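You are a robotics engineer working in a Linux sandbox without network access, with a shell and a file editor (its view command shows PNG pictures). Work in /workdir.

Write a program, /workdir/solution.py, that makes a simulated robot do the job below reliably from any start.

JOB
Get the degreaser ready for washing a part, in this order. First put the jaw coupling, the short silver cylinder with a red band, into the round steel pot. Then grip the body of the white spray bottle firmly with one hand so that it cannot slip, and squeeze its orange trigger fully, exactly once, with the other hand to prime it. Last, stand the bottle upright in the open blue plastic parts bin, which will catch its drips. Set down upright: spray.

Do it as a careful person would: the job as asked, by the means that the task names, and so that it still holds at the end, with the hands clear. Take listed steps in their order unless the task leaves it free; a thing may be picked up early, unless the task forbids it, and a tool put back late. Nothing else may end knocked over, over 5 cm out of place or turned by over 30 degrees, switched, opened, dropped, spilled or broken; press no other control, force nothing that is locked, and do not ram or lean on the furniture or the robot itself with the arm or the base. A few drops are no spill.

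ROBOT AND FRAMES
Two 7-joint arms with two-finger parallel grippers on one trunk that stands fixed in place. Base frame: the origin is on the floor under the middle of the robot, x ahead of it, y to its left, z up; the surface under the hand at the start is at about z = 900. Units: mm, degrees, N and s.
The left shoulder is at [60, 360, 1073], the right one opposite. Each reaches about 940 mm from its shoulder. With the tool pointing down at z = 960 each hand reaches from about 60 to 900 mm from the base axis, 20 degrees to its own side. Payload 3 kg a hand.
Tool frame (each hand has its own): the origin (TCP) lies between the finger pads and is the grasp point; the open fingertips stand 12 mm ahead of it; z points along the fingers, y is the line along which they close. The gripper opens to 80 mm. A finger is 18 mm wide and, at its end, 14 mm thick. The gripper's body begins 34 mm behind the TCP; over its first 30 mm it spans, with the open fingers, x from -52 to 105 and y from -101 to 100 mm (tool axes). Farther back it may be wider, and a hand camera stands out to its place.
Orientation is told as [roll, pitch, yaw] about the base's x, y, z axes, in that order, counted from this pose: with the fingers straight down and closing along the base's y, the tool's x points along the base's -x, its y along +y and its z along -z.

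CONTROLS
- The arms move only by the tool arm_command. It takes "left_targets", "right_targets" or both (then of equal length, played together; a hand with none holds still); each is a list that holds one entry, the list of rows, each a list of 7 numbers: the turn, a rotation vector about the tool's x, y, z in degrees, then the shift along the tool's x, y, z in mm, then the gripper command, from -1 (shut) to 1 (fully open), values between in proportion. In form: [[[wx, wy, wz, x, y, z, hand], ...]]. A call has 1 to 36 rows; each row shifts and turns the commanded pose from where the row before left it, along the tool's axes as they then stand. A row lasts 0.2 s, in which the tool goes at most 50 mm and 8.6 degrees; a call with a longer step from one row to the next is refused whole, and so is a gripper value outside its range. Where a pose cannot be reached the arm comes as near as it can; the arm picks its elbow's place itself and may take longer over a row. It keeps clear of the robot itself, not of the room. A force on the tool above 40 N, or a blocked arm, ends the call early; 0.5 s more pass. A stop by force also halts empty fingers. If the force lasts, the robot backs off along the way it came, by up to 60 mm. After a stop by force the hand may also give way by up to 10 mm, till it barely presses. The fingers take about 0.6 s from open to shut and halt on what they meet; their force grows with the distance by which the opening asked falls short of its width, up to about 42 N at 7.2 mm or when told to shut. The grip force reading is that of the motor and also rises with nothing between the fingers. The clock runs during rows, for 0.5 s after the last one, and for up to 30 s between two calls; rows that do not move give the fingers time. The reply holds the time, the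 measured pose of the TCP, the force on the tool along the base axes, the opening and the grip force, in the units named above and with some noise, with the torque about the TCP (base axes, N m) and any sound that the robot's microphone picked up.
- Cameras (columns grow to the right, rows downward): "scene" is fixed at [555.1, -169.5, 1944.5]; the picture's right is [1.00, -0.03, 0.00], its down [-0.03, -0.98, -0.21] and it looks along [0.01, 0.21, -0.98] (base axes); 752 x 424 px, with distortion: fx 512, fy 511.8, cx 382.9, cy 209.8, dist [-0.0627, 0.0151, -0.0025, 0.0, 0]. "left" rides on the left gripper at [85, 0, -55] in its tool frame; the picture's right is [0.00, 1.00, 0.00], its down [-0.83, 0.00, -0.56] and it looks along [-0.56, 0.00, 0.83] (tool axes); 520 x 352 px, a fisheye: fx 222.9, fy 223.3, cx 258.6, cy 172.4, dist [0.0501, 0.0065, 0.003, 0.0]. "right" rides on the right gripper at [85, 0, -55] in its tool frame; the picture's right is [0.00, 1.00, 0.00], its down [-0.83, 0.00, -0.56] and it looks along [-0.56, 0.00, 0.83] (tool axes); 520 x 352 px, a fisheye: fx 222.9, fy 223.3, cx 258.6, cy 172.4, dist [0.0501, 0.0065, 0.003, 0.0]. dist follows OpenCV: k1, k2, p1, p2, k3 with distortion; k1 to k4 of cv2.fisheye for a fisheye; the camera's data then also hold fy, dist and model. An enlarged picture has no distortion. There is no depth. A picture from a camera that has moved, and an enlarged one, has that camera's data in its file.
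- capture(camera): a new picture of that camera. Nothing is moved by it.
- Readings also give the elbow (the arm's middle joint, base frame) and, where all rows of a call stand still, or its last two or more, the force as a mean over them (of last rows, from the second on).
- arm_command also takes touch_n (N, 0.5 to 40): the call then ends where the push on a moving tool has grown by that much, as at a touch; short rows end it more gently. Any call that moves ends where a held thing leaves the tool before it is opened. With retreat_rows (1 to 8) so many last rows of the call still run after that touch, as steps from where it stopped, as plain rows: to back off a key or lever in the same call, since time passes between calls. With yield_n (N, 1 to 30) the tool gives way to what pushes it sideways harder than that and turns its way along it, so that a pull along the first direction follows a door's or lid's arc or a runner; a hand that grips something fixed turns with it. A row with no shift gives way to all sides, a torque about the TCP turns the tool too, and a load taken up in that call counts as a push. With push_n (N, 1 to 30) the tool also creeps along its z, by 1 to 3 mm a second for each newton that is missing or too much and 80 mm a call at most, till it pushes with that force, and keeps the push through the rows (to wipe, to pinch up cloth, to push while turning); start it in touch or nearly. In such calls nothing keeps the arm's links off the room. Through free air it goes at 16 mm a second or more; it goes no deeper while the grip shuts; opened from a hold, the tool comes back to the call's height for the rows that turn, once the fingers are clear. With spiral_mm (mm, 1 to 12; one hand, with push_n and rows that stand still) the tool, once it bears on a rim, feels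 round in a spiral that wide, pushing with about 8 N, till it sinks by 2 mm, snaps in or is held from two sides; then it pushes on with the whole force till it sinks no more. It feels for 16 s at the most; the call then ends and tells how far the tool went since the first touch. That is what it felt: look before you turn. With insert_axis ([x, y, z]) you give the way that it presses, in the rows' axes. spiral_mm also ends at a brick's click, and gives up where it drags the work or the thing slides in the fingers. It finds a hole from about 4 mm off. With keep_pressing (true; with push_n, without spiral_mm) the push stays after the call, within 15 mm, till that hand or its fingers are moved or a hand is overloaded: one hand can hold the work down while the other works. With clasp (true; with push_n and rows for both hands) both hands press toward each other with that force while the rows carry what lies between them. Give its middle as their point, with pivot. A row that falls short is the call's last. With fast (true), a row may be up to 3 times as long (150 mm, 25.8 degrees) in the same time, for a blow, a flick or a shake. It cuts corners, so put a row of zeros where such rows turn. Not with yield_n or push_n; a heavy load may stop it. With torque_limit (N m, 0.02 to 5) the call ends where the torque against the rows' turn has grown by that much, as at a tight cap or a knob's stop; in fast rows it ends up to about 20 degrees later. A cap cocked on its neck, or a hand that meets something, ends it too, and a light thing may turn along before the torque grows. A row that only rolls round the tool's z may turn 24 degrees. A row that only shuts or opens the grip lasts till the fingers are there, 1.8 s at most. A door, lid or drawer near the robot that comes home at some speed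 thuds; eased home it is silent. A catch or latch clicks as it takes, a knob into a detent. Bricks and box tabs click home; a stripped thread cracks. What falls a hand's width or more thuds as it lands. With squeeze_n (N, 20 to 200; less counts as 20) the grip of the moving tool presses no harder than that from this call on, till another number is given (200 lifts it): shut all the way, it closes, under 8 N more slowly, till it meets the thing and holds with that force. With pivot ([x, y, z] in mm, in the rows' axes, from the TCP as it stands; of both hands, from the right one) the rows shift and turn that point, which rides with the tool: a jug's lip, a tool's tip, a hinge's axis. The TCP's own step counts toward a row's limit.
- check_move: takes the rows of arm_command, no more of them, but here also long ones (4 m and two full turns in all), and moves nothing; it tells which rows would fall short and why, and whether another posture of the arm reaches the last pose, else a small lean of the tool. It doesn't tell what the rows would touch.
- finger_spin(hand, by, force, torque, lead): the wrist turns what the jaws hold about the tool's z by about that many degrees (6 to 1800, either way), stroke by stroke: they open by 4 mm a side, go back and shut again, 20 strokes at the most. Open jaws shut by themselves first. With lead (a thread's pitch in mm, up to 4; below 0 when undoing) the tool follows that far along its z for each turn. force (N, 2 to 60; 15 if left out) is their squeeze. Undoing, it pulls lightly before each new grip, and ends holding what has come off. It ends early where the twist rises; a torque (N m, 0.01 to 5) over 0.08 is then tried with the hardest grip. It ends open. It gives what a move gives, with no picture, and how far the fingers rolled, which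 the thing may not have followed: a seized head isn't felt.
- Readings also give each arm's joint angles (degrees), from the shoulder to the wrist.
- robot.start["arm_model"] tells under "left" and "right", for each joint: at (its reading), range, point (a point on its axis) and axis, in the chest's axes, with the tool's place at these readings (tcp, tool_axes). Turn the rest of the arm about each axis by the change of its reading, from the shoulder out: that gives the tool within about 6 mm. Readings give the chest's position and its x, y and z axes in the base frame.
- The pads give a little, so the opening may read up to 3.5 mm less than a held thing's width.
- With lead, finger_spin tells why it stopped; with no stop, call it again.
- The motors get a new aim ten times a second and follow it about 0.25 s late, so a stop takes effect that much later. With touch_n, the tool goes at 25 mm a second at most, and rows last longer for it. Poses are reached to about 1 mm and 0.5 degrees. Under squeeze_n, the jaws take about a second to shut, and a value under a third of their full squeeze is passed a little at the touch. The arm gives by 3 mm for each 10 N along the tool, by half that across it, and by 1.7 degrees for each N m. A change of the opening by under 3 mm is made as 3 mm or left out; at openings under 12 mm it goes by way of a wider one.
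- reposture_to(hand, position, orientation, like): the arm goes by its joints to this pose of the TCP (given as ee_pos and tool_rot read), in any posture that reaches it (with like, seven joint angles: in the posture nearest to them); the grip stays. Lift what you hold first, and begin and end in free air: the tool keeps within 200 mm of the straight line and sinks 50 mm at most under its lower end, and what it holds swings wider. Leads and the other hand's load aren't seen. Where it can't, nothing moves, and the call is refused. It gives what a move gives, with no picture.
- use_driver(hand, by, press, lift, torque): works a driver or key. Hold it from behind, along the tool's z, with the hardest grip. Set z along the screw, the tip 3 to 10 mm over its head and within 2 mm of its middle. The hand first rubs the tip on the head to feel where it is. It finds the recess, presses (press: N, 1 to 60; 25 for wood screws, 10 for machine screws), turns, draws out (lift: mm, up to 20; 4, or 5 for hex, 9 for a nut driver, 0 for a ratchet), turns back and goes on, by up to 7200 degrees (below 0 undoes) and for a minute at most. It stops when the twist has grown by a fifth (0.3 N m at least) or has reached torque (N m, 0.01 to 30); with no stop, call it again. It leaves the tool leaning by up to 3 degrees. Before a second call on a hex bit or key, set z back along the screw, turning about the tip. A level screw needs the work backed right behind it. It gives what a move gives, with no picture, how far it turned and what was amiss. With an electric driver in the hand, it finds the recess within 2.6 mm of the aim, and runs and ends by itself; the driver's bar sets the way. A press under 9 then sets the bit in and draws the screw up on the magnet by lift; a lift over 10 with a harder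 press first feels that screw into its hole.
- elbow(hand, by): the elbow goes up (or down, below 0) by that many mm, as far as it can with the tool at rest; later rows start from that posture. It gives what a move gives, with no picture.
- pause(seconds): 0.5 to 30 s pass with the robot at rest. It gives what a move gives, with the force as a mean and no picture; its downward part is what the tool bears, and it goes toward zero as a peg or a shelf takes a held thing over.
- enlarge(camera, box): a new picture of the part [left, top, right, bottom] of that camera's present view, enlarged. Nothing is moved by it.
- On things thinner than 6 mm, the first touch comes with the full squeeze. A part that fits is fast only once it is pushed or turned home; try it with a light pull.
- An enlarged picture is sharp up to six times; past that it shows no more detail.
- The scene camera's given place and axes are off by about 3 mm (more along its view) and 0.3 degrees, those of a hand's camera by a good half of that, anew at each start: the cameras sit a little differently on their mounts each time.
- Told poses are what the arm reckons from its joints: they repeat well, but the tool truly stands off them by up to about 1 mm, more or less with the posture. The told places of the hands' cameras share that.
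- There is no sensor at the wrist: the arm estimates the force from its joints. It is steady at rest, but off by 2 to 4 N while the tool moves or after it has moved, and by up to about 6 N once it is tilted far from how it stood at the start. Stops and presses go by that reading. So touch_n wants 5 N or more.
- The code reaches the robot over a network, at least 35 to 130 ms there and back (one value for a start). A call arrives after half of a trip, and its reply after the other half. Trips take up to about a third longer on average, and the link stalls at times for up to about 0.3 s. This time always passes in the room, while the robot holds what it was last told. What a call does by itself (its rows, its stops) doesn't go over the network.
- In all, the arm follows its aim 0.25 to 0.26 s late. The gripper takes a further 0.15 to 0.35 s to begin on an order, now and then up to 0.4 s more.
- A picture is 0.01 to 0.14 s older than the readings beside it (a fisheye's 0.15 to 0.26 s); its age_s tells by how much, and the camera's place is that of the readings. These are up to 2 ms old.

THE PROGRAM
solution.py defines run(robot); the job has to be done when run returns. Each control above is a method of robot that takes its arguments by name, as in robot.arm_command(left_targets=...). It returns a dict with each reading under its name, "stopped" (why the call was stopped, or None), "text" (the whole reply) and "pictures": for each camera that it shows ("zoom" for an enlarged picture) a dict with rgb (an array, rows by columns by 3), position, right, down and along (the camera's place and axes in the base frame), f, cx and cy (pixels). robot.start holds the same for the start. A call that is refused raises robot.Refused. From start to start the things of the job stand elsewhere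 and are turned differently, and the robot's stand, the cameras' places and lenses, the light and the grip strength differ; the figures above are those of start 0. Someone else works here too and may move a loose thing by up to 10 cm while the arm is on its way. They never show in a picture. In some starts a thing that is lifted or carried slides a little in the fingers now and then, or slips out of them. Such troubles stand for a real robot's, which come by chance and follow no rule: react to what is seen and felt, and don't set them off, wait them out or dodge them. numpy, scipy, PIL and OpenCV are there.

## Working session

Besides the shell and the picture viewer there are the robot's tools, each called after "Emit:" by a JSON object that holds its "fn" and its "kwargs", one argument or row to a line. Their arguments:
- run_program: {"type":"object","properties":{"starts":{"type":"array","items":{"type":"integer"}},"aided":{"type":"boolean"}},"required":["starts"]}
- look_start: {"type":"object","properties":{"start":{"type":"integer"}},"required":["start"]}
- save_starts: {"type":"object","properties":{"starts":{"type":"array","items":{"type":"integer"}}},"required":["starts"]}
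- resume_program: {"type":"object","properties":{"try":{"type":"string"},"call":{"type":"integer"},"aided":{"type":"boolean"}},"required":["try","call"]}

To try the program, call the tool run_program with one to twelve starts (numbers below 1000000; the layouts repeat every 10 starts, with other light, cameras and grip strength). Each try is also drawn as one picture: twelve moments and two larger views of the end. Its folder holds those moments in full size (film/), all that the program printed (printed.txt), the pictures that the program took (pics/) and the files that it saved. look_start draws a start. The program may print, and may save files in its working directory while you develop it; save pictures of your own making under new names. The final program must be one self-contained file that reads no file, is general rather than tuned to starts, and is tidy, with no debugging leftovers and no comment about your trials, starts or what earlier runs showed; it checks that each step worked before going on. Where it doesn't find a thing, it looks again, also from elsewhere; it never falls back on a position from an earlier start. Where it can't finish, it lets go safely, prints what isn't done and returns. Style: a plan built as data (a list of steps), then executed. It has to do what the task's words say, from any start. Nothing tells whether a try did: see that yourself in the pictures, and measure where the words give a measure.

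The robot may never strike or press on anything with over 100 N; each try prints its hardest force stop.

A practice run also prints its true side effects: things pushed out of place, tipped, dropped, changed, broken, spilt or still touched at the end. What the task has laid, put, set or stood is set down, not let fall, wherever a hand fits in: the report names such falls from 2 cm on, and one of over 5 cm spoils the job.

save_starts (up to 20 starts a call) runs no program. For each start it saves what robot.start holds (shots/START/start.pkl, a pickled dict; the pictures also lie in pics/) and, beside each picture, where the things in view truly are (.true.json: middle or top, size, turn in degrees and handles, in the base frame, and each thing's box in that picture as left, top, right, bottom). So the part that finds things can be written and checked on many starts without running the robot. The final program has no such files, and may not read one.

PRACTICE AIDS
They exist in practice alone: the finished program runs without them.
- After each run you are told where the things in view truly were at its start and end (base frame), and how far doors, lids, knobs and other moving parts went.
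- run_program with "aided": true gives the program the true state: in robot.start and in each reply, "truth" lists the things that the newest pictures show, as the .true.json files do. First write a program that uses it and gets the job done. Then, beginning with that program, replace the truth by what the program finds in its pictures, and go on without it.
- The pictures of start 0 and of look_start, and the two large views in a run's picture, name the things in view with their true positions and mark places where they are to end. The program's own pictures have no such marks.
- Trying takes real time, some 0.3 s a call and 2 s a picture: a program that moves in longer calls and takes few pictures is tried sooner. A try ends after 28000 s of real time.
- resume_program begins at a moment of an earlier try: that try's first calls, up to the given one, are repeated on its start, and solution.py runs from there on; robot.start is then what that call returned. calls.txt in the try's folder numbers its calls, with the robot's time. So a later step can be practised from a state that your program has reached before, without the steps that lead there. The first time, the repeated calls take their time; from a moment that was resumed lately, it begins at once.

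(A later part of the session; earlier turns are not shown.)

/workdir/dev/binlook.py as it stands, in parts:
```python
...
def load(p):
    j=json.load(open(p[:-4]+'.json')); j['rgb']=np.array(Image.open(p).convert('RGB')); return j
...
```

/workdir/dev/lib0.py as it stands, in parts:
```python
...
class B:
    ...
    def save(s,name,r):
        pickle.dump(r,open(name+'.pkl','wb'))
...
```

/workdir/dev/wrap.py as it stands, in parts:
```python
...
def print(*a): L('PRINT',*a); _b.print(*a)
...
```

Emit:
{"fn": "run_program", "kwargs": {
  "starts": [210,211,212,213,214,215,216,217,218,219,222,229]
}}

```text
start 210: the program ran to its end; ended at 434 s after 263 calls; force stops 1, the hardest at 40 N; side effects: none; picture: runs/057_start210/film.png
truly, at the start (base frame, mm): jaw coupling middle [775.0, -229.0, 928.0], turned 113.0 degrees; oil pot middle [574.0, 49.0, 940.0], turned -29.0 degrees; degreaser spray middle [752.0, 116.0, 1035.0], turned 1.0 degrees; degreaser spray trigger middle [715.0, 115.0, 1125.0], turned to -0.0 degrees (shut 0.0, open 20.0); blue parts bin top [635.0, 256.0, 904.0], turned -98.0 degrees; blue parts bin middle [635.0, 256.0, 945.0], turned -98.0 degrees; housing blank middle [400.0, 220.0, 915.0], turned -93.0 degrees; sponge middle [420.0, -220.0, 916.0]; housing blank middle [400.0, 100.0, 915.0], turned -86.0 degrees; belt pulley middle [591.0, -320.0, 915.0], turned -93.0 degrees; housing blank middle [400.0, -20.0, 915.0], turned -79.0 degrees
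truly, at the end (base frame, mm): jaw coupling middle [571.0, 39.0, 934.0], turned 137.0 degrees; oil pot middle [575.0, 44.0, 940.0], turned -26.0 degrees; degreaser spray middle [632.0, 255.0, 1039.0], turned -5.0 degrees; degreaser spray trigger middle [596.0, 258.0, 1129.0], turned to -0.0 degrees (shut 0.0, open 20.0); bow shackle middle [400.0, -506.0, 910.0], turned -93.0 degrees; housing blank middle [400.0, 220.0, 915.0], turned -93.0 degrees; bow shackle middle [520.0, -506.0, 910.0], turned -86.0 degrees; sponge middle [420.0, -220.0, 916.0]
truly, parts that move: degreaser spray trigger turns from 0 (shut) to 20 (open) degrees: -0 at the start, -0 to 20 on the way, -0 at the end; main bench screw drawer slides from 0 (shut) to 400 (open) mm: 0 at the start, 0 to 0 on the way, 0 at the end
Setback: the coupling couldn't be set down where it was meant to go
Done: put the jaw coupling into the pot
Done: hold the bottle and squeeze its trigger once
Done: stand the bottle in the bin

start 211: the program ran to its end; ended at 399 s after 238 calls; force stops 0; side effects: none; picture: runs/057_start211/film.png
truly, at the start (base frame, mm): jaw coupling middle [690.0, -462.0, 928.0], turned 85.0 degrees; oil pot middle [616.0, -112.0, 940.0], turned -19.0 degrees; degreaser spray middle [796.0, -220.0, 1035.0], turned 179.0 degrees; blue parts bin top [626.0, 244.0, 904.0], turned 126.0 degrees; housing blank middle [350.0, 50.0, 915.0], turned -86.0 degrees; housing blank middle [350.0, 170.0, 915.0], turned -93.0 degrees; blue parts bin middle [626.0, 244.0, 945.0], turned 126.0 degrees; housing blank middle [350.0, -70.0, 915.0], turned -79.0 degrees; sponge middle [370.0, -270.0, 916.0]; belt pulley middle [600.0, -456.0, 915.0], turned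 -93.0 degrees
truly, at the end (base frame, mm): jaw coupling middle [613.0, -112.0, 934.0], turned 135.0 degrees; oil pot middle [616.0, -112.0, 940.0], turned -19.0 degrees; degreaser spray middle [631.0, 246.0, 1039.0], turned -140.0 degrees; degreaser spray trigger middle [659.0, 270.0, 1129.0], turned to -0.0 degrees (shut 0.0, open 20.0); bow shackle middle [350.0, -556.0, 910.0], turned -93.0 degrees; sponge middle [370.0, -270.0, 916.0]; bow shackle middle [470.0, -556.0, 910.0], turned -86.0 degrees
truly, parts that move: degreaser spray trigger turns from 0 (shut) to 20 (open) degrees: -0 at the start, -0 to 20 on the way, -0 at the end
Setback: the right hand was stopped in row 6 (right hand): the held thing left the tool; the commanded pose is now the measured one
Setback: the coupling is no longer where it was
Done: put the jaw coupling into the pot
Done: hold the bottle and squeeze its trigger once
Done: stand the bottle in the bin

start 212: the program ran to its end; ended at 247 s after 154 calls; force stops 0; side effects: none; picture: runs/057_start212/film.png
truly, at the start (base frame, mm): jaw coupling middle [705.0, -166.0, 928.0], turned -61.0 degrees; oil pot middle [559.0, 322.0, 940.0], turned 90.0 degrees; degreaser spray middle [818.0, -140.0, 1035.0], turned -99.0 degrees; degreaser spray trigger middle [824.0, -103.0, 1125.0], turned to -0.0 degrees (shut 0.0, open 20.0); blue parts bin top [702.0, 117.0, 904.0], turned -20.0 degrees; belt pulley middle [600.0, -321.0, 915.0], turned -93.0 degrees; sponge middle [370.0, -170.0, 916.0]; housing blank middle [350.0, 150.0, 915.0], turned -86.0 degrees; housing blank middle [350.0, 270.0, 915.0], turned -93.0 degrees; blue parts bin middle [702.0, 117.0, 945.0], turned -20.0 degrees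; housing blank middle [350.0, 30.0, 915.0], turned -79.0 degrees; bow shackle middle [470.0, -456.0, 910.0], turned -86.0 degrees; hand file middle [750.0, -450.0, 911.0], turned -93.0 degrees
truly, at the end (base frame, mm): jaw coupling middle [560.0, 320.0, 934.0], turned -1.0 degrees; oil pot middle [558.0, 318.0, 940.0], turned 90.0 degrees; degreaser spray middle [709.0, 119.0, 1039.0], turned -78.0 degrees; degreaser spray trigger middle [701.0, 155.0, 1129.0], turned to -0.0 degrees (shut 0.0, open 20.0); blue parts bin top [702.0, 117.0, 904.0], turned -20.0 degrees; bow shackle middle [350.0, -456.0, 910.0], turned -93.0 degrees; housing blank middle [350.0, 270.0, 915.0], turned -93.0 degrees; bow shackle middle [470.0, -456.0, 910.0], turned -86.0 degrees
truly, parts that move: degreaser spray trigger turns from 0 (shut) to 20 (open) degrees: -0 at the start, -0 to 20 on the way, -0 at the end
Done: put the jaw coupling into the pot
Done: hold the bottle and squeeze its trigger once
Done: stand the bottle in the bin

start 213: the program ran to its end; ended at 419 s after 229 calls; force stops 0; side effects: none; picture: runs/057_start213/film.png
truly, at the start (base frame, mm): jaw coupling middle [756.0, -225.0, 928.0], turned -11.0 degrees; oil pot middle [569.0, 132.0, 940.0], turned -155.0 degrees; degreaser spray middle [799.0, 96.0, 1035.0], turned -8.0 degrees; degreaser spray trigger middle [762.0, 101.0, 1125.0], turned to -0.0 degrees (shut 0.0, open 20.0); blue parts bin top [908.0, 296.0, 904.0], turned 2.0 degrees; sponge middle [420.0, -220.0, 916.0]; housing blank middle [400.0, -20.0, 915.0], turned -79.0 degrees; belt pulley middle [650.0, -234.0, 915.0], turned -93.0 degrees; housing blank middle [400.0, 100.0, 915.0], turned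 -86.0 degrees; housing blank middle [400.0, 220.0, 915.0], turned -93.0 degrees
truly, at the end (base frame, mm): jaw coupling middle [566.0, 125.0, 934.0], turned 60.0 degrees; oil pot middle [569.0, 132.0, 940.0], turned -155.0 degrees; degreaser spray middle [912.0, 292.0, 1039.0], turned 115.0 degrees; degreaser spray trigger middle [928.0, 259.0, 1129.0], turned to -0.0 degrees (shut 0.0, open 20.0); bow shackle middle [400.0, -506.0, 910.0], turned -93.0 degrees; housing blank middle [400.0, 220.0, 915.0], turned -93.0 degrees; bow shackle middle [520.0, -506.0, 910.0], turned -86.0 degrees; sponge middle [420.0, -220.0, 916.0]
truly, parts that move: degreaser spray trigger turns from 0 (shut) to 20 (open) degrees: -0 at the start, -0 to 20 on the way, -0 at the end; main bench screw drawer slides from 0 (shut) to 400 (open) mm: 0 at the start, 0 to 0 on the way, 0 at the end
Done: put the jaw coupling into the pot
Done: hold the bottle and squeeze its trigger once
Done: stand the bottle in the bin

start 214: the program ran to its end; ended at 351 s after 209 calls; force stops 0; side effects: none; picture: runs/057_start214/film.png
truly, at the start (base frame, mm): jaw coupling middle [713.0, -268.0, 928.0], turned -34.0 degrees; oil pot middle [631.0, -39.0, 940.0], turned -26.0 degrees; degreaser spray middle [792.0, -142.0, 1035.0], turned -75.0 degrees; degreaser spray trigger middle [783.0, -106.0, 1125.0], turned to -0.0 degrees (shut 0.0, open 20.0); blue parts bin top [849.0, 167.0, 904.0], turned 77.0 degrees; housing blank middle [350.0, 100.0, 915.0], turned -86.0 degrees; housing blank middle [350.0, 220.0, 915.0], turned -93.0 degrees; housing blank middle [350.0, -20.0, 915.0], turned -79.0 degrees; sponge middle [370.0, -220.0, 916.0];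 belt pulley middle [600.0, -399.0, 915.0], turned -93.0 degrees
truly, at the end (base frame, mm): jaw coupling middle [629.0, -40.0, 934.0], turned 13.0 degrees; oil pot middle [631.0, -40.0, 940.0], turned -26.0 degrees; degreaser spray middle [847.0, 165.0, 1039.0], turned 11.0 degrees; degreaser spray trigger middle [812.0, 158.0, 1129.0], turned to -0.0 degrees (shut 0.0, open 20.0); bow shackle middle [350.0, -506.0, 910.0], turned -93.0 degrees; bow shackle middle [470.0, -506.0, 910.0], turned -86.0 degrees; housing blank middle [350.0, 220.0, 915.0], turned -93.0 degrees; sponge middle [370.0, -220.0, 916.0]
truly, parts that move: degreaser spray trigger turns from 0 (shut) to 20 (open) degrees: -0 at the start, -0 to 20 on the way, -0 at the end
Setback: the coupling is no longer where it was
Done: put the jaw coupling into the pot
Done: hold the bottle and squeeze its trigger once
Done: stand the bottle in the bin

start 215: the program ran to its end; ended at 335 s after 192 calls; force stops 0; side effects: none; picture: runs/057_start215/film.png
truly, at the start (base frame, mm): jaw coupling middle [633.0, -123.0, 928.0], turned -78.0 degrees; oil pot middle [642.0, 31.0, 940.0], turned 53.0 degrees; degreaser spray middle [758.0, -119.0, 1035.0], turned -178.0 degrees; degreaser spray trigger middle [795.0, -118.0, 1125.0], turned to -0.0 degrees (shut 0.0, open 20.0); blue parts bin top [812.0, 240.0, 904.0], turned -160.0 degrees; housing blank middle [400.0, 220.0, 915.0], turned -93.0 degrees; housing blank middle [400.0, 100.0, 915.0], turned -86.0 degrees; belt pulley middle [650.0, -406.0, 915.0], turned -93.0 degrees; housing blank middle [400.0, -20.0, 915.0], turned -79.0 degrees; sponge middle [420.0, -220.0, 916.0]; blue parts bin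 middle [812.0, 240.0, 945.0], turned -160.0 degrees; hand file middle [800.0, -500.0, 911.0], turned -93.0 degrees; bow shackle middle [520.0, -506.0, 910.0], turned -86.0 degrees
truly, at the end (base frame, mm): jaw coupling middle [642.0, 30.0, 934.0], turned -15.0 degrees; oil pot middle [642.0, 31.0, 940.0], turned 54.0 degrees; degreaser spray middle [820.0, 231.0, 1039.0], turned 146.0 degrees; degreaser spray trigger middle [851.0, 210.0, 1129.0], turned to -0.0 degrees (shut 0.0, open 20.0); bow shackle middle [400.0, -506.0, 910.0], turned -93.0 degrees; housing blank middle [400.0, 220.0, 915.0], turned -93.0 degrees; bow shackle middle [520.0, -506.0, 910.0], turned -86.0 degrees; sponge middle [420.0, -220.0, 916.0]
truly, parts that move: degreaser spray trigger turns from 0 (shut) to 20 (open) degrees: -0 at the start, -0 to 20 on the way, -0 at the end; main bench screw drawer slides from 0 (shut) to 400 (open) mm: 0 at the start, 0 to 0 on the way, 0 at the end
Done: put the jaw coupling into the pot
Done: hold the bottle and squeeze its trigger once
Done: stand the bottle in the bin

start 216: the program ran to its end; ended at 416 s after 236 calls; force stops 0; side effects: none; picture: runs/057_start216/film.png
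truly, at the start (base frame, mm): jaw coupling middle [773.0, -247.0, 928.0], turned -154.0 degrees; oil pot middle [523.0, -22.0, 940.0], turned 19.0 degrees; degreaser spray middle [721.0, 122.0, 1035.0], turned -177.0 degrees; degreaser spray trigger middle [758.0, 124.0, 1125.0], turned to -0.0 degrees (shut 0.0, open 20.0); blue parts bin top [502.0, 312.0, 904.0], turned -168.0 degrees; belt pulley middle [600.0, -261.0, 915.0], turned -93.0 degrees; blue parts bin middle [502.0, 312.0, 945.0], turned -168.0 degrees; housing blank middle [350.0, 220.0, 915.0], turned -93.0 degrees; housing blank middle [350.0, 100.0, 915.0], turned -86.0 degrees; sponge middle [370.0, -220.0, 916.0]; hand file middle [750.0, -500.0, 911.0], turned -93.0 degrees; bow shackle middle [470.0, -506.0, 910.0], turned -86.0 degrees; housing blank middle [350.0, -20.0, 915.0], turned -79.0 degrees
truly, at the end (base frame, mm): jaw coupling middle [524.0, -24.0, 934.0], turned -165.0 degrees; oil pot middle [523.0, -23.0, 940.0], turned 19.0 degrees; degreaser spray middle [500.0, 315.0, 1039.0], turned -107.0 degrees; degreaser spray trigger middle [510.0, 350.0, 1129.0], turned to -0.0 degrees (shut 0.0, open 20.0); bow shackle middle [350.0, -506.0, 910.0], turned -93.0 degrees; bow shackle middle [470.0, -506.0, 910.0], turned -86.0 degrees; housing blank middle [350.0, 220.0, 915.0], turned -93.0 degrees; sponge middle [370.0, -220.0, 916.0]; blue parts bin middle [502.0, 312.0, 945.0], turned -168.0 degrees
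truly, parts that move: degreaser spray trigger turns from 0 (shut) to 20 (open) degrees: -0 at the start, -0 to 20 on the way, -0 at the end
Setback: the coupling is no longer where it was
Setback: the right hand was stopped in row 12 (right hand): the held thing left the tool; the commanded pose is now the measured one
Done: put the jaw coupling into the pot
Done: hold the bottle and squeeze its trigger once
Done: stand the bottle in the bin

start 217: the program ran to its end; ended at 348 s after 213 calls; force stops 0; side effects: none; picture: runs/057_start217/film.png
truly, at the start (base frame, mm): jaw coupling middle [749.0, -318.0, 928.0], turned -164.0 degrees; oil pot middle [695.0, -194.0, 940.0], turned -6.0 degrees; degreaser spray middle [574.0, -213.0, 1035.0], turned 121.0 degrees; degreaser spray trigger middle [593.0, -245.0, 1125.0], turned to -0.0 degrees (shut 0.0, open 20.0); blue parts bin top [718.0, 249.0, 904.0], turned 144.0 degrees; bow shackle middle [520.0, -506.0, 910.0], turned -86.0 degrees; belt pulley middle [650.0, -472.0, 915.0], turned -93.0 degrees; bow shackle middle [400.0, -506.0, 910.0], turned -93.0 degrees; sponge middle [420.0, -220.0, 916.0]; housing blank middle [400.0, 100.0, 915.0], turned -86.0 degrees; blue parts bin middle [718.0, 249.0, 945.0], turned 144.0 degrees; housing blank middle [400.0, -20.0, 915.0], turned -79.0 degrees; housing blank middle [400.0, 220.0, 915.0], turned -93.0 degrees; hand file middle [800.0, -500.0, 911.0], turned -93.0 degrees; sanding block middle [620.0, -700.0, 915.0], turned 0.0 degrees
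truly, at the end (base frame, mm): jaw coupling middle [693.0, -196.0, 934.0], turned -150.0 degrees; oil pot middle [695.0, -194.0, 940.0], turned -6.0 degrees; degreaser spray middle [724.0, 245.0, 1039.0], turned 71.0 degrees; degreaser spray trigger middle [712.0, 210.0, 1129.0], turned to -0.0 degrees (shut 0.0, open 20.0); bow shackle middle [400.0, -506.0, 910.0], turned -93.0 degrees; housing blank middle [400.0, 220.0, 915.0], turned -93.0 degrees; bow shackle middle [520.0, -506.0, 910.0], turned -86.0 degrees; sponge middle [420.0, -220.0, 916.0]
truly, parts that move: degreaser spray trigger turns from 0 (shut) to 20 (open) degrees: -0 at the start, -0 to 20 on the way, -0 at the end; main bench screw drawer slides from 0 (shut) to 400 (open) mm: 0 at the start, 0 to 0 on the way, 0 at the end; main bench gauge drawer slides from 0 (shut) to 400 (open) mm: 0 at the start, 0 to 0 on the way, 0 at the end
Setback: the coupling is no longer where it was
Done: put the jaw coupling into the pot
Done: hold the bottle and squeeze its trigger once
Done: stand the bottle in the bin

start 218: the program ran to its end; ended at 314 s after 188 calls; force stops 0; side effects: none; picture: runs/057_start218/film.png
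truly, at the start (base frame, mm): jaw coupling middle [649.0, 133.0, 928.0], turned -96.0 degrees; oil pot middle [611.0, 271.0, 940.0], turned -123.0 degrees; degreaser spray middle [756.0, 94.0, 1035.0], turned -146.0 degrees; degreaser spray trigger middle [787.0, 115.0, 1125.0], turned to -0.0 degrees (shut 0.0, open 20.0); blue parts bin top [874.0, 326.0, 904.0], turned -112.0 degrees; sponge middle [470.0, -170.0, 916.0]; housing blank middle [450.0, 270.0, 915.0], turned -93.0 degrees; belt pulley middle [700.0, -166.0, 915.0], turned -93.0 degrees; housing blank middle [450.0, 30.0, 915.0], turned -79.0 degrees; housing blank middle [450.0, 150.0, 915.0], turned -86.0 degrees
truly, at the end (base frame, mm): jaw coupling middle [601.0, 273.0, 934.0], turned -105.0 degrees; oil pot middle [608.0, 271.0, 940.0], turned -123.0 degrees; degreaser spray middle [881.0, 320.0, 1039.0], turned 164.0 degrees; degreaser spray trigger middle [916.0, 310.0, 1129.0], turned to -0.0 degrees (shut 0.0, open 20.0); bow shackle middle [450.0, -456.0, 910.0], turned -93.0 degrees; housing blank middle [450.0, 270.0, 915.0], turned -93.0 degrees
truly, parts that move: degreaser spray trigger turns from 0 (shut) to 20 (open) degrees: -0 at the start, -0 to 20 on the way, -0 at the end; main bench screw drawer slides from 0 (shut) to 400 (open) mm: 0 at the start, 0 to 0 on the way, 0 at the end
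Done: put the jaw coupling into the pot
Done: hold the bottle and squeeze its trigger once
Done: stand the bottle in the bin

start 219: the program ran to its end; ended at 264 s after 151 calls; force stops 0; side effects: none; picture: runs/057_start219/film.png
truly, at the start (base frame, mm): jaw coupling middle [770.0, -253.0, 928.0], turned -48.0 degrees; oil pot middle [469.0, 163.0, 940.0], turned 77.0 degrees; degreaser spray middle [706.0, -118.0, 1035.0], turned -170.0 degrees; degreaser spray trigger middle [743.0, -111.0, 1125.0], turned to -0.0 degrees (shut 0.0, open 20.0); blue parts bin top [675.0, 209.0, 904.0], turned -15.0 degrees; belt pulley middle [600.0, -253.0, 915.0], turned -93.0 degrees; sponge middle [370.0, -270.0, 916.0]; blue parts bin middle [675.0, 209.0, 945.0], turned -15.0 degrees; housing blank middle [350.0, -70.0, 915.0], turned -79.0 degrees; housing blank middle [350.0, 170.0, 915.0], turned -93.0 degrees; housing blank middle [350.0, 50.0, 915.0], turned -86.0 degrees; bow shackle middle [470.0, -556.0, 910.0], turned -86.0 degrees
truly, at the end (base frame, mm): jaw coupling middle [471.0, 162.0, 934.0], turned 32.0 degrees; oil pot middle [470.0, 163.0, 940.0], turned 78.0 degrees; degreaser spray middle [678.0, 208.0, 1039.0], turned -120.0 degrees; degreaser spray trigger middle [696.0, 240.0, 1129.0], turned to -0.0 degrees (shut 0.0, open 20.0); blue parts bin top [675.0, 209.0, 904.0], turned -15.0 degrees; bow shackle middle [350.0, -556.0, 910.0], turned -93.0 degrees; sponge middle [370.0, -270.0, 916.0]; bow shackle middle [470.0, -556.0, 910.0], turned -86.0 degrees
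truly, parts that move: degreaser spray trigger turns from 0 (shut) to 20 (open) degrees: -0 at the start, -0 to 20 on the way, -0 at the end
Done: put the jaw coupling into the pot
Done: hold the bottle and squeeze its trigger once
Done: stand the bottle in the bin

start 222: the program ran to its end; ended at 251 s after 149 calls; force stops 0; side effects: none; picture: runs/057_start222/film.png
truly, at the start (base frame, mm): jaw coupling middle [705.0, -166.0, 928.0], turned -61.0 degrees; oil pot middle [559.0, 322.0, 940.0], turned 90.0 degrees; degreaser spray middle [818.0, -140.0, 1035.0], turned -99.0 degrees; degreaser spray trigger middle [824.0, -103.0, 1125.0], turned to -0.0 degrees (shut 0.0, open 20.0); blue parts bin top [702.0, 117.0, 904.0], turned -20.0 degrees; blue parts bin middle [702.0, 117.0, 945.0], turned -20.0 degrees; belt pulley middle [600.0, -321.0, 915.0], turned -93.0 degrees; sponge middle [370.0, -170.0, 916.0]; housing blank middle [350.0, 150.0, 915.0], turned -86.0 degrees; housing blank middle [350.0, 270.0, 915.0], turned -93.0 degrees; housing blank middle [350.0, 30.0, 915.0], turned -79.0 degrees; bow shackle middle [470.0, -456.0, 910.0], turned -86.0 degrees
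truly, at the end (base frame, mm): jaw coupling middle [553.0, 322.0, 934.0], turned -2.0 degrees; oil pot middle [558.0, 322.0, 940.0], turned 90.0 degrees; degreaser spray middle [702.0, 123.0, 1039.0], turned -78.0 degrees; degreaser spray trigger middle [695.0, 159.0, 1129.0], turned to -0.0 degrees (shut 0.0, open 20.0); blue parts bin top [702.0, 117.0, 904.0], turned -20.0 degrees; bow shackle middle [350.0, -456.0, 910.0], turned -93.0 degrees; housing blank middle [350.0, 270.0, 915.0], turned -93.0 degrees; bow shackle middle [470.0, -456.0, 910.0], turned -86.0 degrees
truly, parts that move: degreaser spray trigger turns from 0 (shut) to 20 (open) degrees: -0 at the start, -0 to 20 on the way, -0 at the end
Done: put the jaw coupling into the pot
Done: hold the bottle and squeeze its trigger once
Done: stand the bottle in the bin

start 229: the program ran to its end; ended at 355 s after 211 calls; force stops 1, the hardest at 40 N; side effects: none; picture: runs/057_start229/film.png
truly, at the start (base frame, mm): jaw coupling middle [770.0, -253.0, 928.0], turned -48.0 degrees; oil pot middle [469.0, 163.0, 940.0], turned 77.0 degrees; degreaser spray middle [706.0, -118.0, 1035.0], turned -170.0 degrees; degreaser spray trigger middle [743.0, -111.0, 1125.0], turned to -0.0 degrees (shut 0.0, open 20.0); blue parts bin top [675.0, 209.0, 904.0], turned -15.0 degrees; blue parts bin middle [675.0, 209.0, 945.0], turned -15.0 degrees; belt pulley middle [600.0, -253.0, 915.0], turned -93.0 degrees; sponge middle [370.0, -270.0, 916.0]; housing blank middle [350.0, 170.0, 915.0], turned -93.0 degrees; housing blank middle [350.0, -70.0, 915.0], turned -79.0 degrees; housing blank middle [350.0, 50.0, 915.0], turned -86.0 degrees
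truly, at the end (base frame, mm): jaw coupling middle [468.0, 169.0, 934.0], turned 29.0 degrees; oil pot middle [471.0, 163.0, 940.0], turned 78.0 degrees; degreaser spray middle [677.0, 214.0, 1039.0], turned -138.0 degrees; degreaser spray trigger middle [704.0, 239.0, 1129.0], turned to -0.0 degrees (shut 0.0, open 20.0); blue parts bin top [675.0, 209.0, 904.0], turned -15.0 degrees; bow shackle middle [350.0, -556.0, 910.0], turned -93.0 degrees; sponge middle [370.0, -270.0, 916.0]; bow shackle middle [470.0, -556.0, 910.0], turned -86.0 degrees
truly, parts that move: degreaser spray trigger turns from 0 (shut) to 20 (open) degrees: -0 at the start, -0 to 20 on the way, -0 at the end
Setback: the coupling is no longer where it was
Done: put the jaw coupling into the pot
Done: hold the bottle and squeeze its trigger once
Done: stand the bottle in the bin
```

```bash
cd /workdir; cmp solution.py solution_final_v6.py && echo final; for s in 210 229; do echo == $s; sed -n 10,85p runs/057_start$s/calls.txt | awk '{printf "%s:%s:%s ", $1,$2,substr($4,1,3)}'; echo; done; python3 - <<'E'
import json,glob,numpy as np,sys
sys.path.insert(0,'/workdir'); import solution as S
from PIL import Image
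keep=[]
for f in sorted(glob.glob('/workdir/runs/057_start210/pics/*_right.json'))[:20]:
    j=json.load(open(f)); r,d,a=(np.array(j[k]) for k in('right','down','along'))
    x=-0.83*d-0.56*a; z=-0.56*d+0.83*a; tcp=np.array(j['position'])-85*x+55*z
    print(f[-14:-11],np.round(tcp),end='; ')
    if np.hypot(tcp[0]-574,tcp[1]-49)<30: keep.append(f[:-5]+'.png')
print([k[-13:-10] for k in keep])
sel=[keep[i] for i in (0,1,3)] if len(keep)>3 else keep
Image.fromarray(np.hstack([np.array(Image.open(k).convert('RGB'))[40:330,90:430] for k in sel])).save('/tmp/p210.png')
E
```

```text
final
== 210
10:15.5:enl 11:21.2:arm 12:22.2:pau 13:22.3:cap 14:24.6:arm 15:25.6:pau 16:25.7:cap 17:29.9:arm 18:32.5:arm 19:36.1:arm 20:36.9:arm 21:37.7:arm 22:42.5:arm 23:43.5:pau 24:43.6:cap 25:44.7:arm 26:45.8:pau 27:45.8:cap 28:46.9:arm 29:51.2:arm 30:52.9:arm 31:54.5:arm 32:55.5:pau 33:55.6:cap 34:55.7:cap 35:55.8:cap 36:57.1:arm 37:60.3:arm 38:61.5:arm 39:65.0:arm 40:66.1:pau 41:66.2:cap 42:67.1:arm 43:68.2:pau 44:68.3:cap 45:69.3:arm 46:70.4:pau 47:70.5:cap 48:70.5:cap 49:70.6:cap 50:74.1:arm 51:75.3:arm 52:78.5:arm 53:79.6:pau 54:79.6:cap 55:80.9:pau 56:81.0:cap 57:81.1:cap 58:81.2:cap 59:82.4:arm 60:87.2:arm 61:88.0:arm 62:95.8:arm 63:97.5:arm 64:98.9:arm 65:100.0:pau 66:102.9:arm 67:105.7:arm 68:107.3:arm 69:110.4:arm 70:111.5:pau 71:111.6:cap 72:111.7:cap 73:111.8:cap 74:115.4:arm 75:118.1:arm 76:119.3:arm 77:120.1:rep 78:121.2:pau 79:121.3:cap 80:121.4:cap 81:121.5:cap 82:126.1:enl 83:126.5:enl 84:129.1:arm 85:133.9:arm 
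== 229
10:14.5:enl 11:14.9:enl 12:20.4:arm 13:23.0:arm 14:24.1:pau 15:24.2:cap 16:26.4:arm 17:27.5:pau 18:27.5:cap 19:29.8:arm 20:30.9:pau 21:30.9:cap 22:31.1:cap 23:31.1:cap 24:36.4:arm 25:38.4:arm 26:40.8:arm 27:41.6:rep 28:42.7:pau 29:42.8:cap 30:42.9:cap 31:42.9:cap 32:46.9:enl 33:47.3:enl 34:53.0:arm 35:53.8:arm 36:54.9:pau 37:54.9:cap 38:57.1:arm 39:58.2:pau 40:58.3:cap 41:62.5:arm 42:64.9:arm 43:68.4:arm 44:70.5:arm 45:74.5:arm 46:79.1:arm 47:80.2:pau 48:80.3:cap 49:81.1:arm 50:82.2:pau 51:82.3:cap 52:83.2:arm 53:90.0:arm 54:91.1:arm 55:92.5:arm 56:95.7:arm 57:96.7:pau 58:96.8:cap 59:97.9:pau 60:98.0:cap 61:100.5:arm 62:102.8:arm 63:105.8:arm 64:106.9:pau 65:107.0:cap 66:107.1:cap 67:107.2:cap 68:112.2:enl 69:112.5:enl 70:112.9:enl 71:127.5:arm 72:135.3:arm 73:136.7:arm 74:139.0:arm 75:140.1:pau 76:140.2:cap 77:141.8:arm 78:142.8:pau 79:142.9:cap 80:144.5:arm 81:145.6:pau 82:145.7:cap 83:147.2:arm 84:148.2:pau 85:148.3:cap 
000 [ 540. -163. 1296.]; 009 [ 301. -430. 1291.]; 016 [ 774. -230. 1061.]; 019 [ 776. -229.  996.]; 030 [ 574.   50. 1062.]; 033 [ 574.   45. 1054.]; 042 [ 573.   36. 1050.]; 049 [ 572.   37. 1061.]; 053 [ 571.   34. 1055.]; 058 [ 571.   34. 1061.]; 064 [ 571.   34. 1062.]; 068 [ 571.   34. 1062.]; 087 [ 779. -228. 1062.]; 096 [ 301. -430. 1291.]; 104 [ 772. -232. 1061.]; 108 [ 774. -227.  997.]; 116 [ 571.   47. 1061.]; 119 [ 574.   43. 1055.]; 126 [ 573.   44. 1080.]; 128 [ 573.   44. 1080.]; ['030', '033', '042', '049', '053', '058', '064', '068', '116', '119', '126', '128']
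```

View /tmp/p210.png

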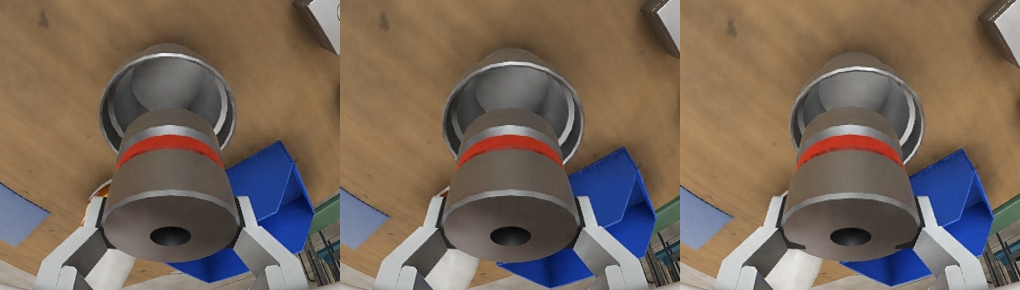

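```bash
cd /workdir; ls; cmp solution.py solution_final_v6.py && echo same; wc -l src/*; grep -n "def " src/50_job.py
```

```text
__pycache__
build.sh
dev
lst.py
pics
runs
shots
solution.py
solution_final_v1.py
solution_final_v2.py
solution_final_v3.py
solution_final_v4.py
solution_final_v5.py
solution_final_v6.py
src
src_v1
src_v2
src_v3
src_v4
src_v5
src_v6
start0
same
   84 src/00_head.py
  407 src/10_vision.py
  240 src/20_arm.py
  154 src/30_hand.py
  237 src/40_planner.py
  314 src/50_job.py
  103 src/60_plan.py
 1539 total
20:def within(value, limits):
27:    def __init__(self, robot):
41:    def view(self, camera):
44:    def all_views(self):
48:    def sharpen(self, name, matches, views):
62:    def survey(self):
89:    def look_for_changes(self, *names):
99:    def sight(self, hand, name):
111:    def track(self, hand, name):
120:    def obstacles(self, hand):
123:    def park(self, hand):
132:    def reach_for(self, grasp, name, planned):
138:        def target():
165:    def withdraw(self):
185:    def seat_coupling(self, hand):
198:    def way_for(self, carry):
208:    def lower(self, hand, goal):
219:    def lower_into_pot(self, carry):
223:        def over_pot(z):
236:    def deliver(self, carry):
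261:    def carry(self, carry):
292:    def prime(self, way):
```

```bash
cd /workdir; cat src/50_job.py
```

```text
# --------------------------------------------------------------------------------------------
# Doing the work
# --------------------------------------------------------------------------------------------

# Poses from which the left hand looks for what is missing; mirrored for the right
LOOKOUTS = [(520.0, 200.0, 1330.0, -20.0, 90.0), (640.0, 400.0, 1310.0, 10.0, 90.0)]
LOOK_FROM = {"coupling": (STANDOFF, 45.0), "bottle": (STANDOFF, 75.0, 45.0, 20.0)}  # on the way in
COUPLING_FLATS, COUPLING_SEATED = 38.0, 44.0  # held wider than the latter, it may twist out
FINGERS_IN_POT = 12.0  # how far the TCP gets below the rim, with the coupling held by its flats
IN_POT = 35.0  # the coupling can only be this near the pot's middle by being in it
SLIDE_AT_MOST = 15.0  # how much lower than it was gripped a thing may hang
EASED = 31.0  # an opening that just frees the bottle's neck
FIRM, TOUCH, SET_DOWN = 12.0, 8.0, 10.0  # forces

# How a hand that has gone in gets out again: its opening, how far it draws back, and the height
# that it first comes down to
Exit = namedtuple("Exit", "opening back height", defaults=[STANDOFF, np.inf])


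def within(value, limits):
    return limits[0] <= value <= limits[1]


class Job:
    """The robot's hands, what it knows of the bench, and its skills."""

    def __init__(self, robot):
        self.robot = robot
        self.hands = [Hand(robot, "left"), Hand(robot, "right")]
        self.hands[0].other, self.hands[1].other = self.hands[::-1]
        self.postures = deque(PARKED_POSTURES)
        self.bench = None
        self.potted = self.squeezed = self.primed = False
        self.exits = {}  # of the hands that have gone in to a thing, in the order of going in
        self.tried = []  # the grasps of the present action
        self.load = None  # the carry that is under way
        self.used_spots = {name: [] for name in CONTAINER}

    # ---- Looking ----

    def view(self, camera):
        return View(self.robot.capture(camera=camera)["pictures"][camera])

    def all_views(self):
        self.hands[0].settle()
        return {camera: self.view(camera) for camera in ("scene", "left", "right")}

    def sharpen(self, name, matches, views):
        """Measure a thing again in enlarged pictures."""
        cameras, sharp = {view: camera for camera, view in views.items()}, []
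        for view, _, place in (match for match in matches if match[0] in cameras):
            pixels = view.project(placed(THINGS[name].outline, place))
            middle, half = (pixels.min(0) + pixels.max(0)) / 2, 0.7 * np.ptp(pixels, axis=0).max()
            box = np.clip([middle - half, middle + half], 0, view.rgb.shape[1::-1]).astype(int)
            if np.ptp(box, axis=0).min() > 20:
                reply = self.robot.enlarge(camera=cameras[view], box=box.ravel().tolist())
                zoom = View(reply["pictures"]["zoom"], view.wood)
                _, place = THINGS[name].confirm(zoom, place)
                sharp.append((zoom, *THINGS[name].measure(zoom, place)))
        return [match for match in sharp if match[1] > FAINT] or matches

    def survey(self):
        """Take both hands out of the way and find the things and the free room."""
        self.tried = []
        for hand in self.hands:
            self.park(hand)
        views = self.all_views()
        seen = list(views.values())
        wanted = [name for name in THINGS if name != "coupling" or not self.potted]
        found = {name: identify(name, seen) for name in wanted}
        if found["bottle"]:
            found["bottle"] = self.sharpen("bottle", found["bottle"], views)
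        for lookout, hand in product(LOOKOUTS, self.hands):
            if not all(found.values()):
                hand.move(hand.on_own_side(lookout))
                hand.settle()
                seen.append(self.view(hand.name))
                hand.move(hand.parking)
                found = {name: matches or identify(name, seen) for name, matches in found.items()}
        missing = [name for name, matches in found.items() if not matches]
        if missing:
            raise Setback("not found: " + ", ".join(missing))
        places = {name: mean_place(matches) for name, matches in found.items()}
        if "coupling" in places and apart(places["coupling"], places["pot"]) < IN_POT:
            self.potted = True
            del places["coupling"]
        self.bench = Bench.mapped(places, seen)

    def look_for_changes(self, *names):
        """Look round the things' last places without moving. Tells whether any has been moved."""
        views, moved = list(self.all_views().values()), False
        for name in names:
            last = self.bench.things[name]
            matches = identify(name, views, last)
            if matches and apart(mean_place(matches), last) > 20.0:
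                self.bench.things[name], moved = mean_place(matches), True
        return moved

    def sight(self, hand, name):
        """A thing's place as the hand's camera shows it; None if it isn't near its last place."""
        hand.settle()
        view, thing, last = self.view(hand.name), THINGS[name], self.bench.things[name]
        if self.load is not None:
            held = held_place(hand.pose, self.load.grasp.grip)
            view.blank_out(placed(THINGS[self.load.thing].outline, held - [0.0, 0.0, 6.0, 0.0]))
        score, place = thing.measure(view, last)
        if score < FAINT:
            score, place = thing.measure(view, thing.confirm(view, last)[1])
        return place if score >= FAINT else None

    def track(self, hand, name):
        """Measure a thing's place again. Tells whether it is still there."""
        place = self.sight(hand, name)
        if place is not None:
            self.bench.things[name] = place
        return place is not None

    # ---- Going about ----

    def obstacles(self, hand):
        return self.bench.beside(hand.other)

    def park(self, hand):
        hand.bend_elbow()
        start, goal = hand.pose, hand.parking
        if np.linalg.norm(goal - start) > 15.0:
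            way = self.bench and hand.arm.route(hand.joints, start, goal, self.obstacles(hand))
            for pose in way or [at_height(start, max(start[2], goal[2])), goal]:
                hand.move(pose)
        hand.take_posture(self.postures[0])

    def reach_for(self, grasp, name, planned):
        """Bring open fingers round a thing, looking at it again and again on the way in."""
        hand, grip, overhead = grasp
        heading = grip_pose(planned, grip)[3]
        self.tried.append(grasp)

        def target():
            return raised(grip_pose(self.bench.things[name], grip, heading), -grip.dip)

        obstacles = self.obstacles(hand)
        moves = moves_in(raised(target(), grip.dip), overhead, obstacles, obstacles.without(name))
        if np.isinf(hand.arm.trace(hand.joints, hand.pose, moves, MARGIN_AT_A_PINCH)[1][0]):
            raise DeadEnd(f"no clear way to the {name}")
        hand.open_to(grip.part.entry)
        hand.move(moves[0][0])
        for standoff in LOOK_FROM[name]:
            self.exits[hand] = Exit(grip.part.entry, STANDOFF - standoff)
            hand.move(backed(target(), standoff), LOADED if standoff == STANDOFF else SLOW)
            if not self.track(hand, name):
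                raise Setback(f"the {name} is no longer where it was")
            if name == "bottle" and abs(wrap(self.bench.things[name][3] - planned[3])) > 15.0:
                raise Setback("the bottle has been turned")
        self.exits[hand] = Exit(grip.part.entry)
        if hand.feel(target(), TOUCH) > 4.0:
            raise Setback(f"touched something on the way to the {grip.part.name}")
        if name == "bottle":  # the coupling's top is too nearly edge-on to be measured from here
            place = self.sight(hand, name)
            if place is not None and apart(place, self.bench.things[name]) > 12.0:
                raise Setback("the bottle has shifted")
        foot = self.bench.things[name][2]
        self.exits[hand] = Exit(grip.part.entry, height=foot + grip.part.exit_z)
        hand.move(raised(hand.pose, grip.dip), CREEP)

    def withdraw(self):
        """Set down whatever is carried, let go, and draw the hands back, the last one first."""
        load, self.load = self.load, None
        if load is not None:
            hand = load.grasp.hand
            hand.settle()
            if hand.holds():
                hand.feel(raised(hand.pose, -300.0), SET_DOWN)
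        while self.exits:
            hand, way = self.exits.popitem()
            if within(hand.pose[2] - way.height, (2.0, SLIDE_AT_MOST + 12.0)):
                hand.open_to(max(hand.width, EASED))
                hand.feel(backed(at_height(hand.pose, way.height), 5.0), 2 * TOUCH)
            hand.open_to(way.opening)
            hand.move(backed(hand.pose, way.back), SLOW, short_by=np.inf)
            if self.exits:
                self.park(hand)

    # ---- Carrying ----

    def seat_coupling(self, hand):
        """While the coupling sits badly in the fingers, turn it on the spot and grip it afresh."""
        start, turns = hand.pose, np.array([40.0, -40.0, 25.0, -25.0, 12.0, -12.0])
        turned = start + np.outer(turns, [0, 0, 0, 1, 0])
        moves = [(turned, self.obstacles(hand).without("coupling"), None)]
        cost = hand.arm.trace(hand.joints, start, moves)[1] - abs(turns) / 5.0
        for _ in range(4):
            if hand.width > COUPLING_SEATED and np.isfinite(cost.min()):
                hand.move(turned[np.argmin(cost)], LOADED)
                hand.open_to(76.0)
                hand.move(start, LOADED)
                hand.shut()

    def way_for(self, carry):
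        """The carry, its target turned if need be, and its waypoints from here; or two Nones."""
        hand = carry.grasp.hand
        for margin, turn in product((0.0, MARGIN_AT_A_PINCH), (0.0, 20.0, -20.0)):
            turned = carry._replace(target=carry.target + [0.0, 0.0, 0.0, turn])
            way = way_over(turned, hand.joints, hand.pose, self.obstacles(hand), margin)
            if way is not None:
                return turned, way
        return None, None

    def lower(self, hand, goal):
        """Lower a held thing till it touches. If that isn't near the goal, raise it again.

        Tells whether it stays down.
        """
        start = hand.pose
        if hand.feel(goal, SET_DOWN) < SLIDE_AT_MOST + 8.0 or not hand.holds():
            return True
        hand.move(start, SLOW)
        return False

    def lower_into_pot(self, carry):
        """Centre the coupling over the pot by sight and lower it. Tells whether it stays down."""
        hand, grip, _ = carry.grasp

        def over_pot(z):
            place = np.append(self.bench.things["pot"][:3], carry.target[3])
            return at_height(grip_pose(place, grip), z)

        rim, start = TABLE_Z + POT_HEIGHT, hand.pose
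        for clearance in (18.0, 12.0):
            if not self.track(hand, "pot"):
                hand.move(at_height(hand.pose, start[2]), SLOW)
                return False
            hand.move(over_pot(rim + COUPLING_HEIGHT + clearance), SLOW)
        wider, lean = max(hand.width - COUPLING_FLATS, 0.0), 90.0 - grip.tilt
        return self.lower(hand, over_pot(rim - FINGERS_IN_POT + 0.9 * wider + lean / 6.0))

    def deliver(self, carry):
        """Stand the held thing on its target, also if that is moved. Tells whether it did."""
        hand, grip, _ = carry.grasp
        for _ in range(3):
            if carry.container is not None:
                middle = self.bench.things[carry.container][:2]
                carry = carry._replace(target=np.append(middle, carry.target[2:]))
            carry, way = self.way_for(carry)
            if way is None:
                return False
            for pose in way:
                hand.move(pose, SLOW if pose is way[0] else LOADED)
            if not hand.holds():
                raise Setback(f"the {carry.thing} has slipped out")
            if carry.container == "pot":
                if self.lower_into_pot(carry):
                    return True
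                self.look_for_changes("pot")
            elif carry.container is None or not self.look_for_changes("bin"):
                height = carry.target[2] + grip.part.exit_z
                self.exits[hand] = self.exits[hand]._replace(height=height)
                if self.lower(hand, raised(grip_pose(carry.target, grip), -8.0)):
                    return True
        return False

    def carry(self, carry):
        (hand, grip, _), name = carry.grasp, carry.thing
        self.reach_for(carry.grasp, name, carry.source)
        hand.shut()
        if name == "coupling":
            self.seat_coupling(hand)
        if not within(hand.width, grip.part.widths):
            raise Setback(f"the {grip.part.name} isn't between the fingers")
        source = np.append(self.bench.things[name][:3], carry.source[3])
        if self.way_for(carry)[1] is None:
            raise DeadEnd(f"no clear way on with the {name}")
        self.load = carry
        self.exits[hand] = self.exits[hand]._replace(opening=max(grip.part.loose, hand.width + 4.0))
        if not self.deliver(carry):
            self.deliver(carry._replace(target=source, container=None))
            raise Setback(f"the {name} couldn't be set down where it was meant to go")
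        if not hand.holds():
            raise Setback(f"the {name} has slipped out")
        self.load = None
        if carry.container is None:
            self.used_spots[name].append(carry.target)
        self.bench.things[name] = held_place(hand.pose, grip)
        self.bench.things[name][2] = carry.target[2]
        self.withdraw()
        if not self.track(hand, name):
            raise Setback(f"the {name} doesn't stand where it was set down")
        if carry.container == "pot" and self.track(hand, "pot"):
            self.potted = apart(self.bench.things["pot"], self.bench.things[name]) < IN_POT

    # ---- Priming ----

    def prime(self, way):
        holder, squeezer = way.hold.hand, way.squeeze.hand
        planned = self.bench.things["bottle"]
        self.reach_for(way.hold, "bottle", planned)
        if not within(holder.shut(), BODY.widths) or holder.squeeze < FIRM:
            raise Setback("the bottle's body isn't held firmly")
        self.reach_for(way.squeeze, "bottle", planned)
        holder.settle()
        if not within(holder.width, BODY.widths) or holder.squeeze < FIRM:
            raise Setback("the bottle's body is no longer held firmly")
        middle = squeezer.pose
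        drawn = way.squeeze.grip._replace(u=12.5)
        squeezer.move(grip_pose(self.bench.things["bottle"], drawn, middle[3]), CREEP)
        self.squeezed = True
        if squeezer.shut() > TRIGGER.widths[1]:
            squeezer.shut()
        self.primed = within(squeezer.width, TRIGGER.widths)
        self.squeezed = squeezer.width >= TRIGGER.widths[0]
        squeezer.open_to(WIDE_OPEN)
        squeezer.move(middle, CREEP)
        self.withdraw()
```

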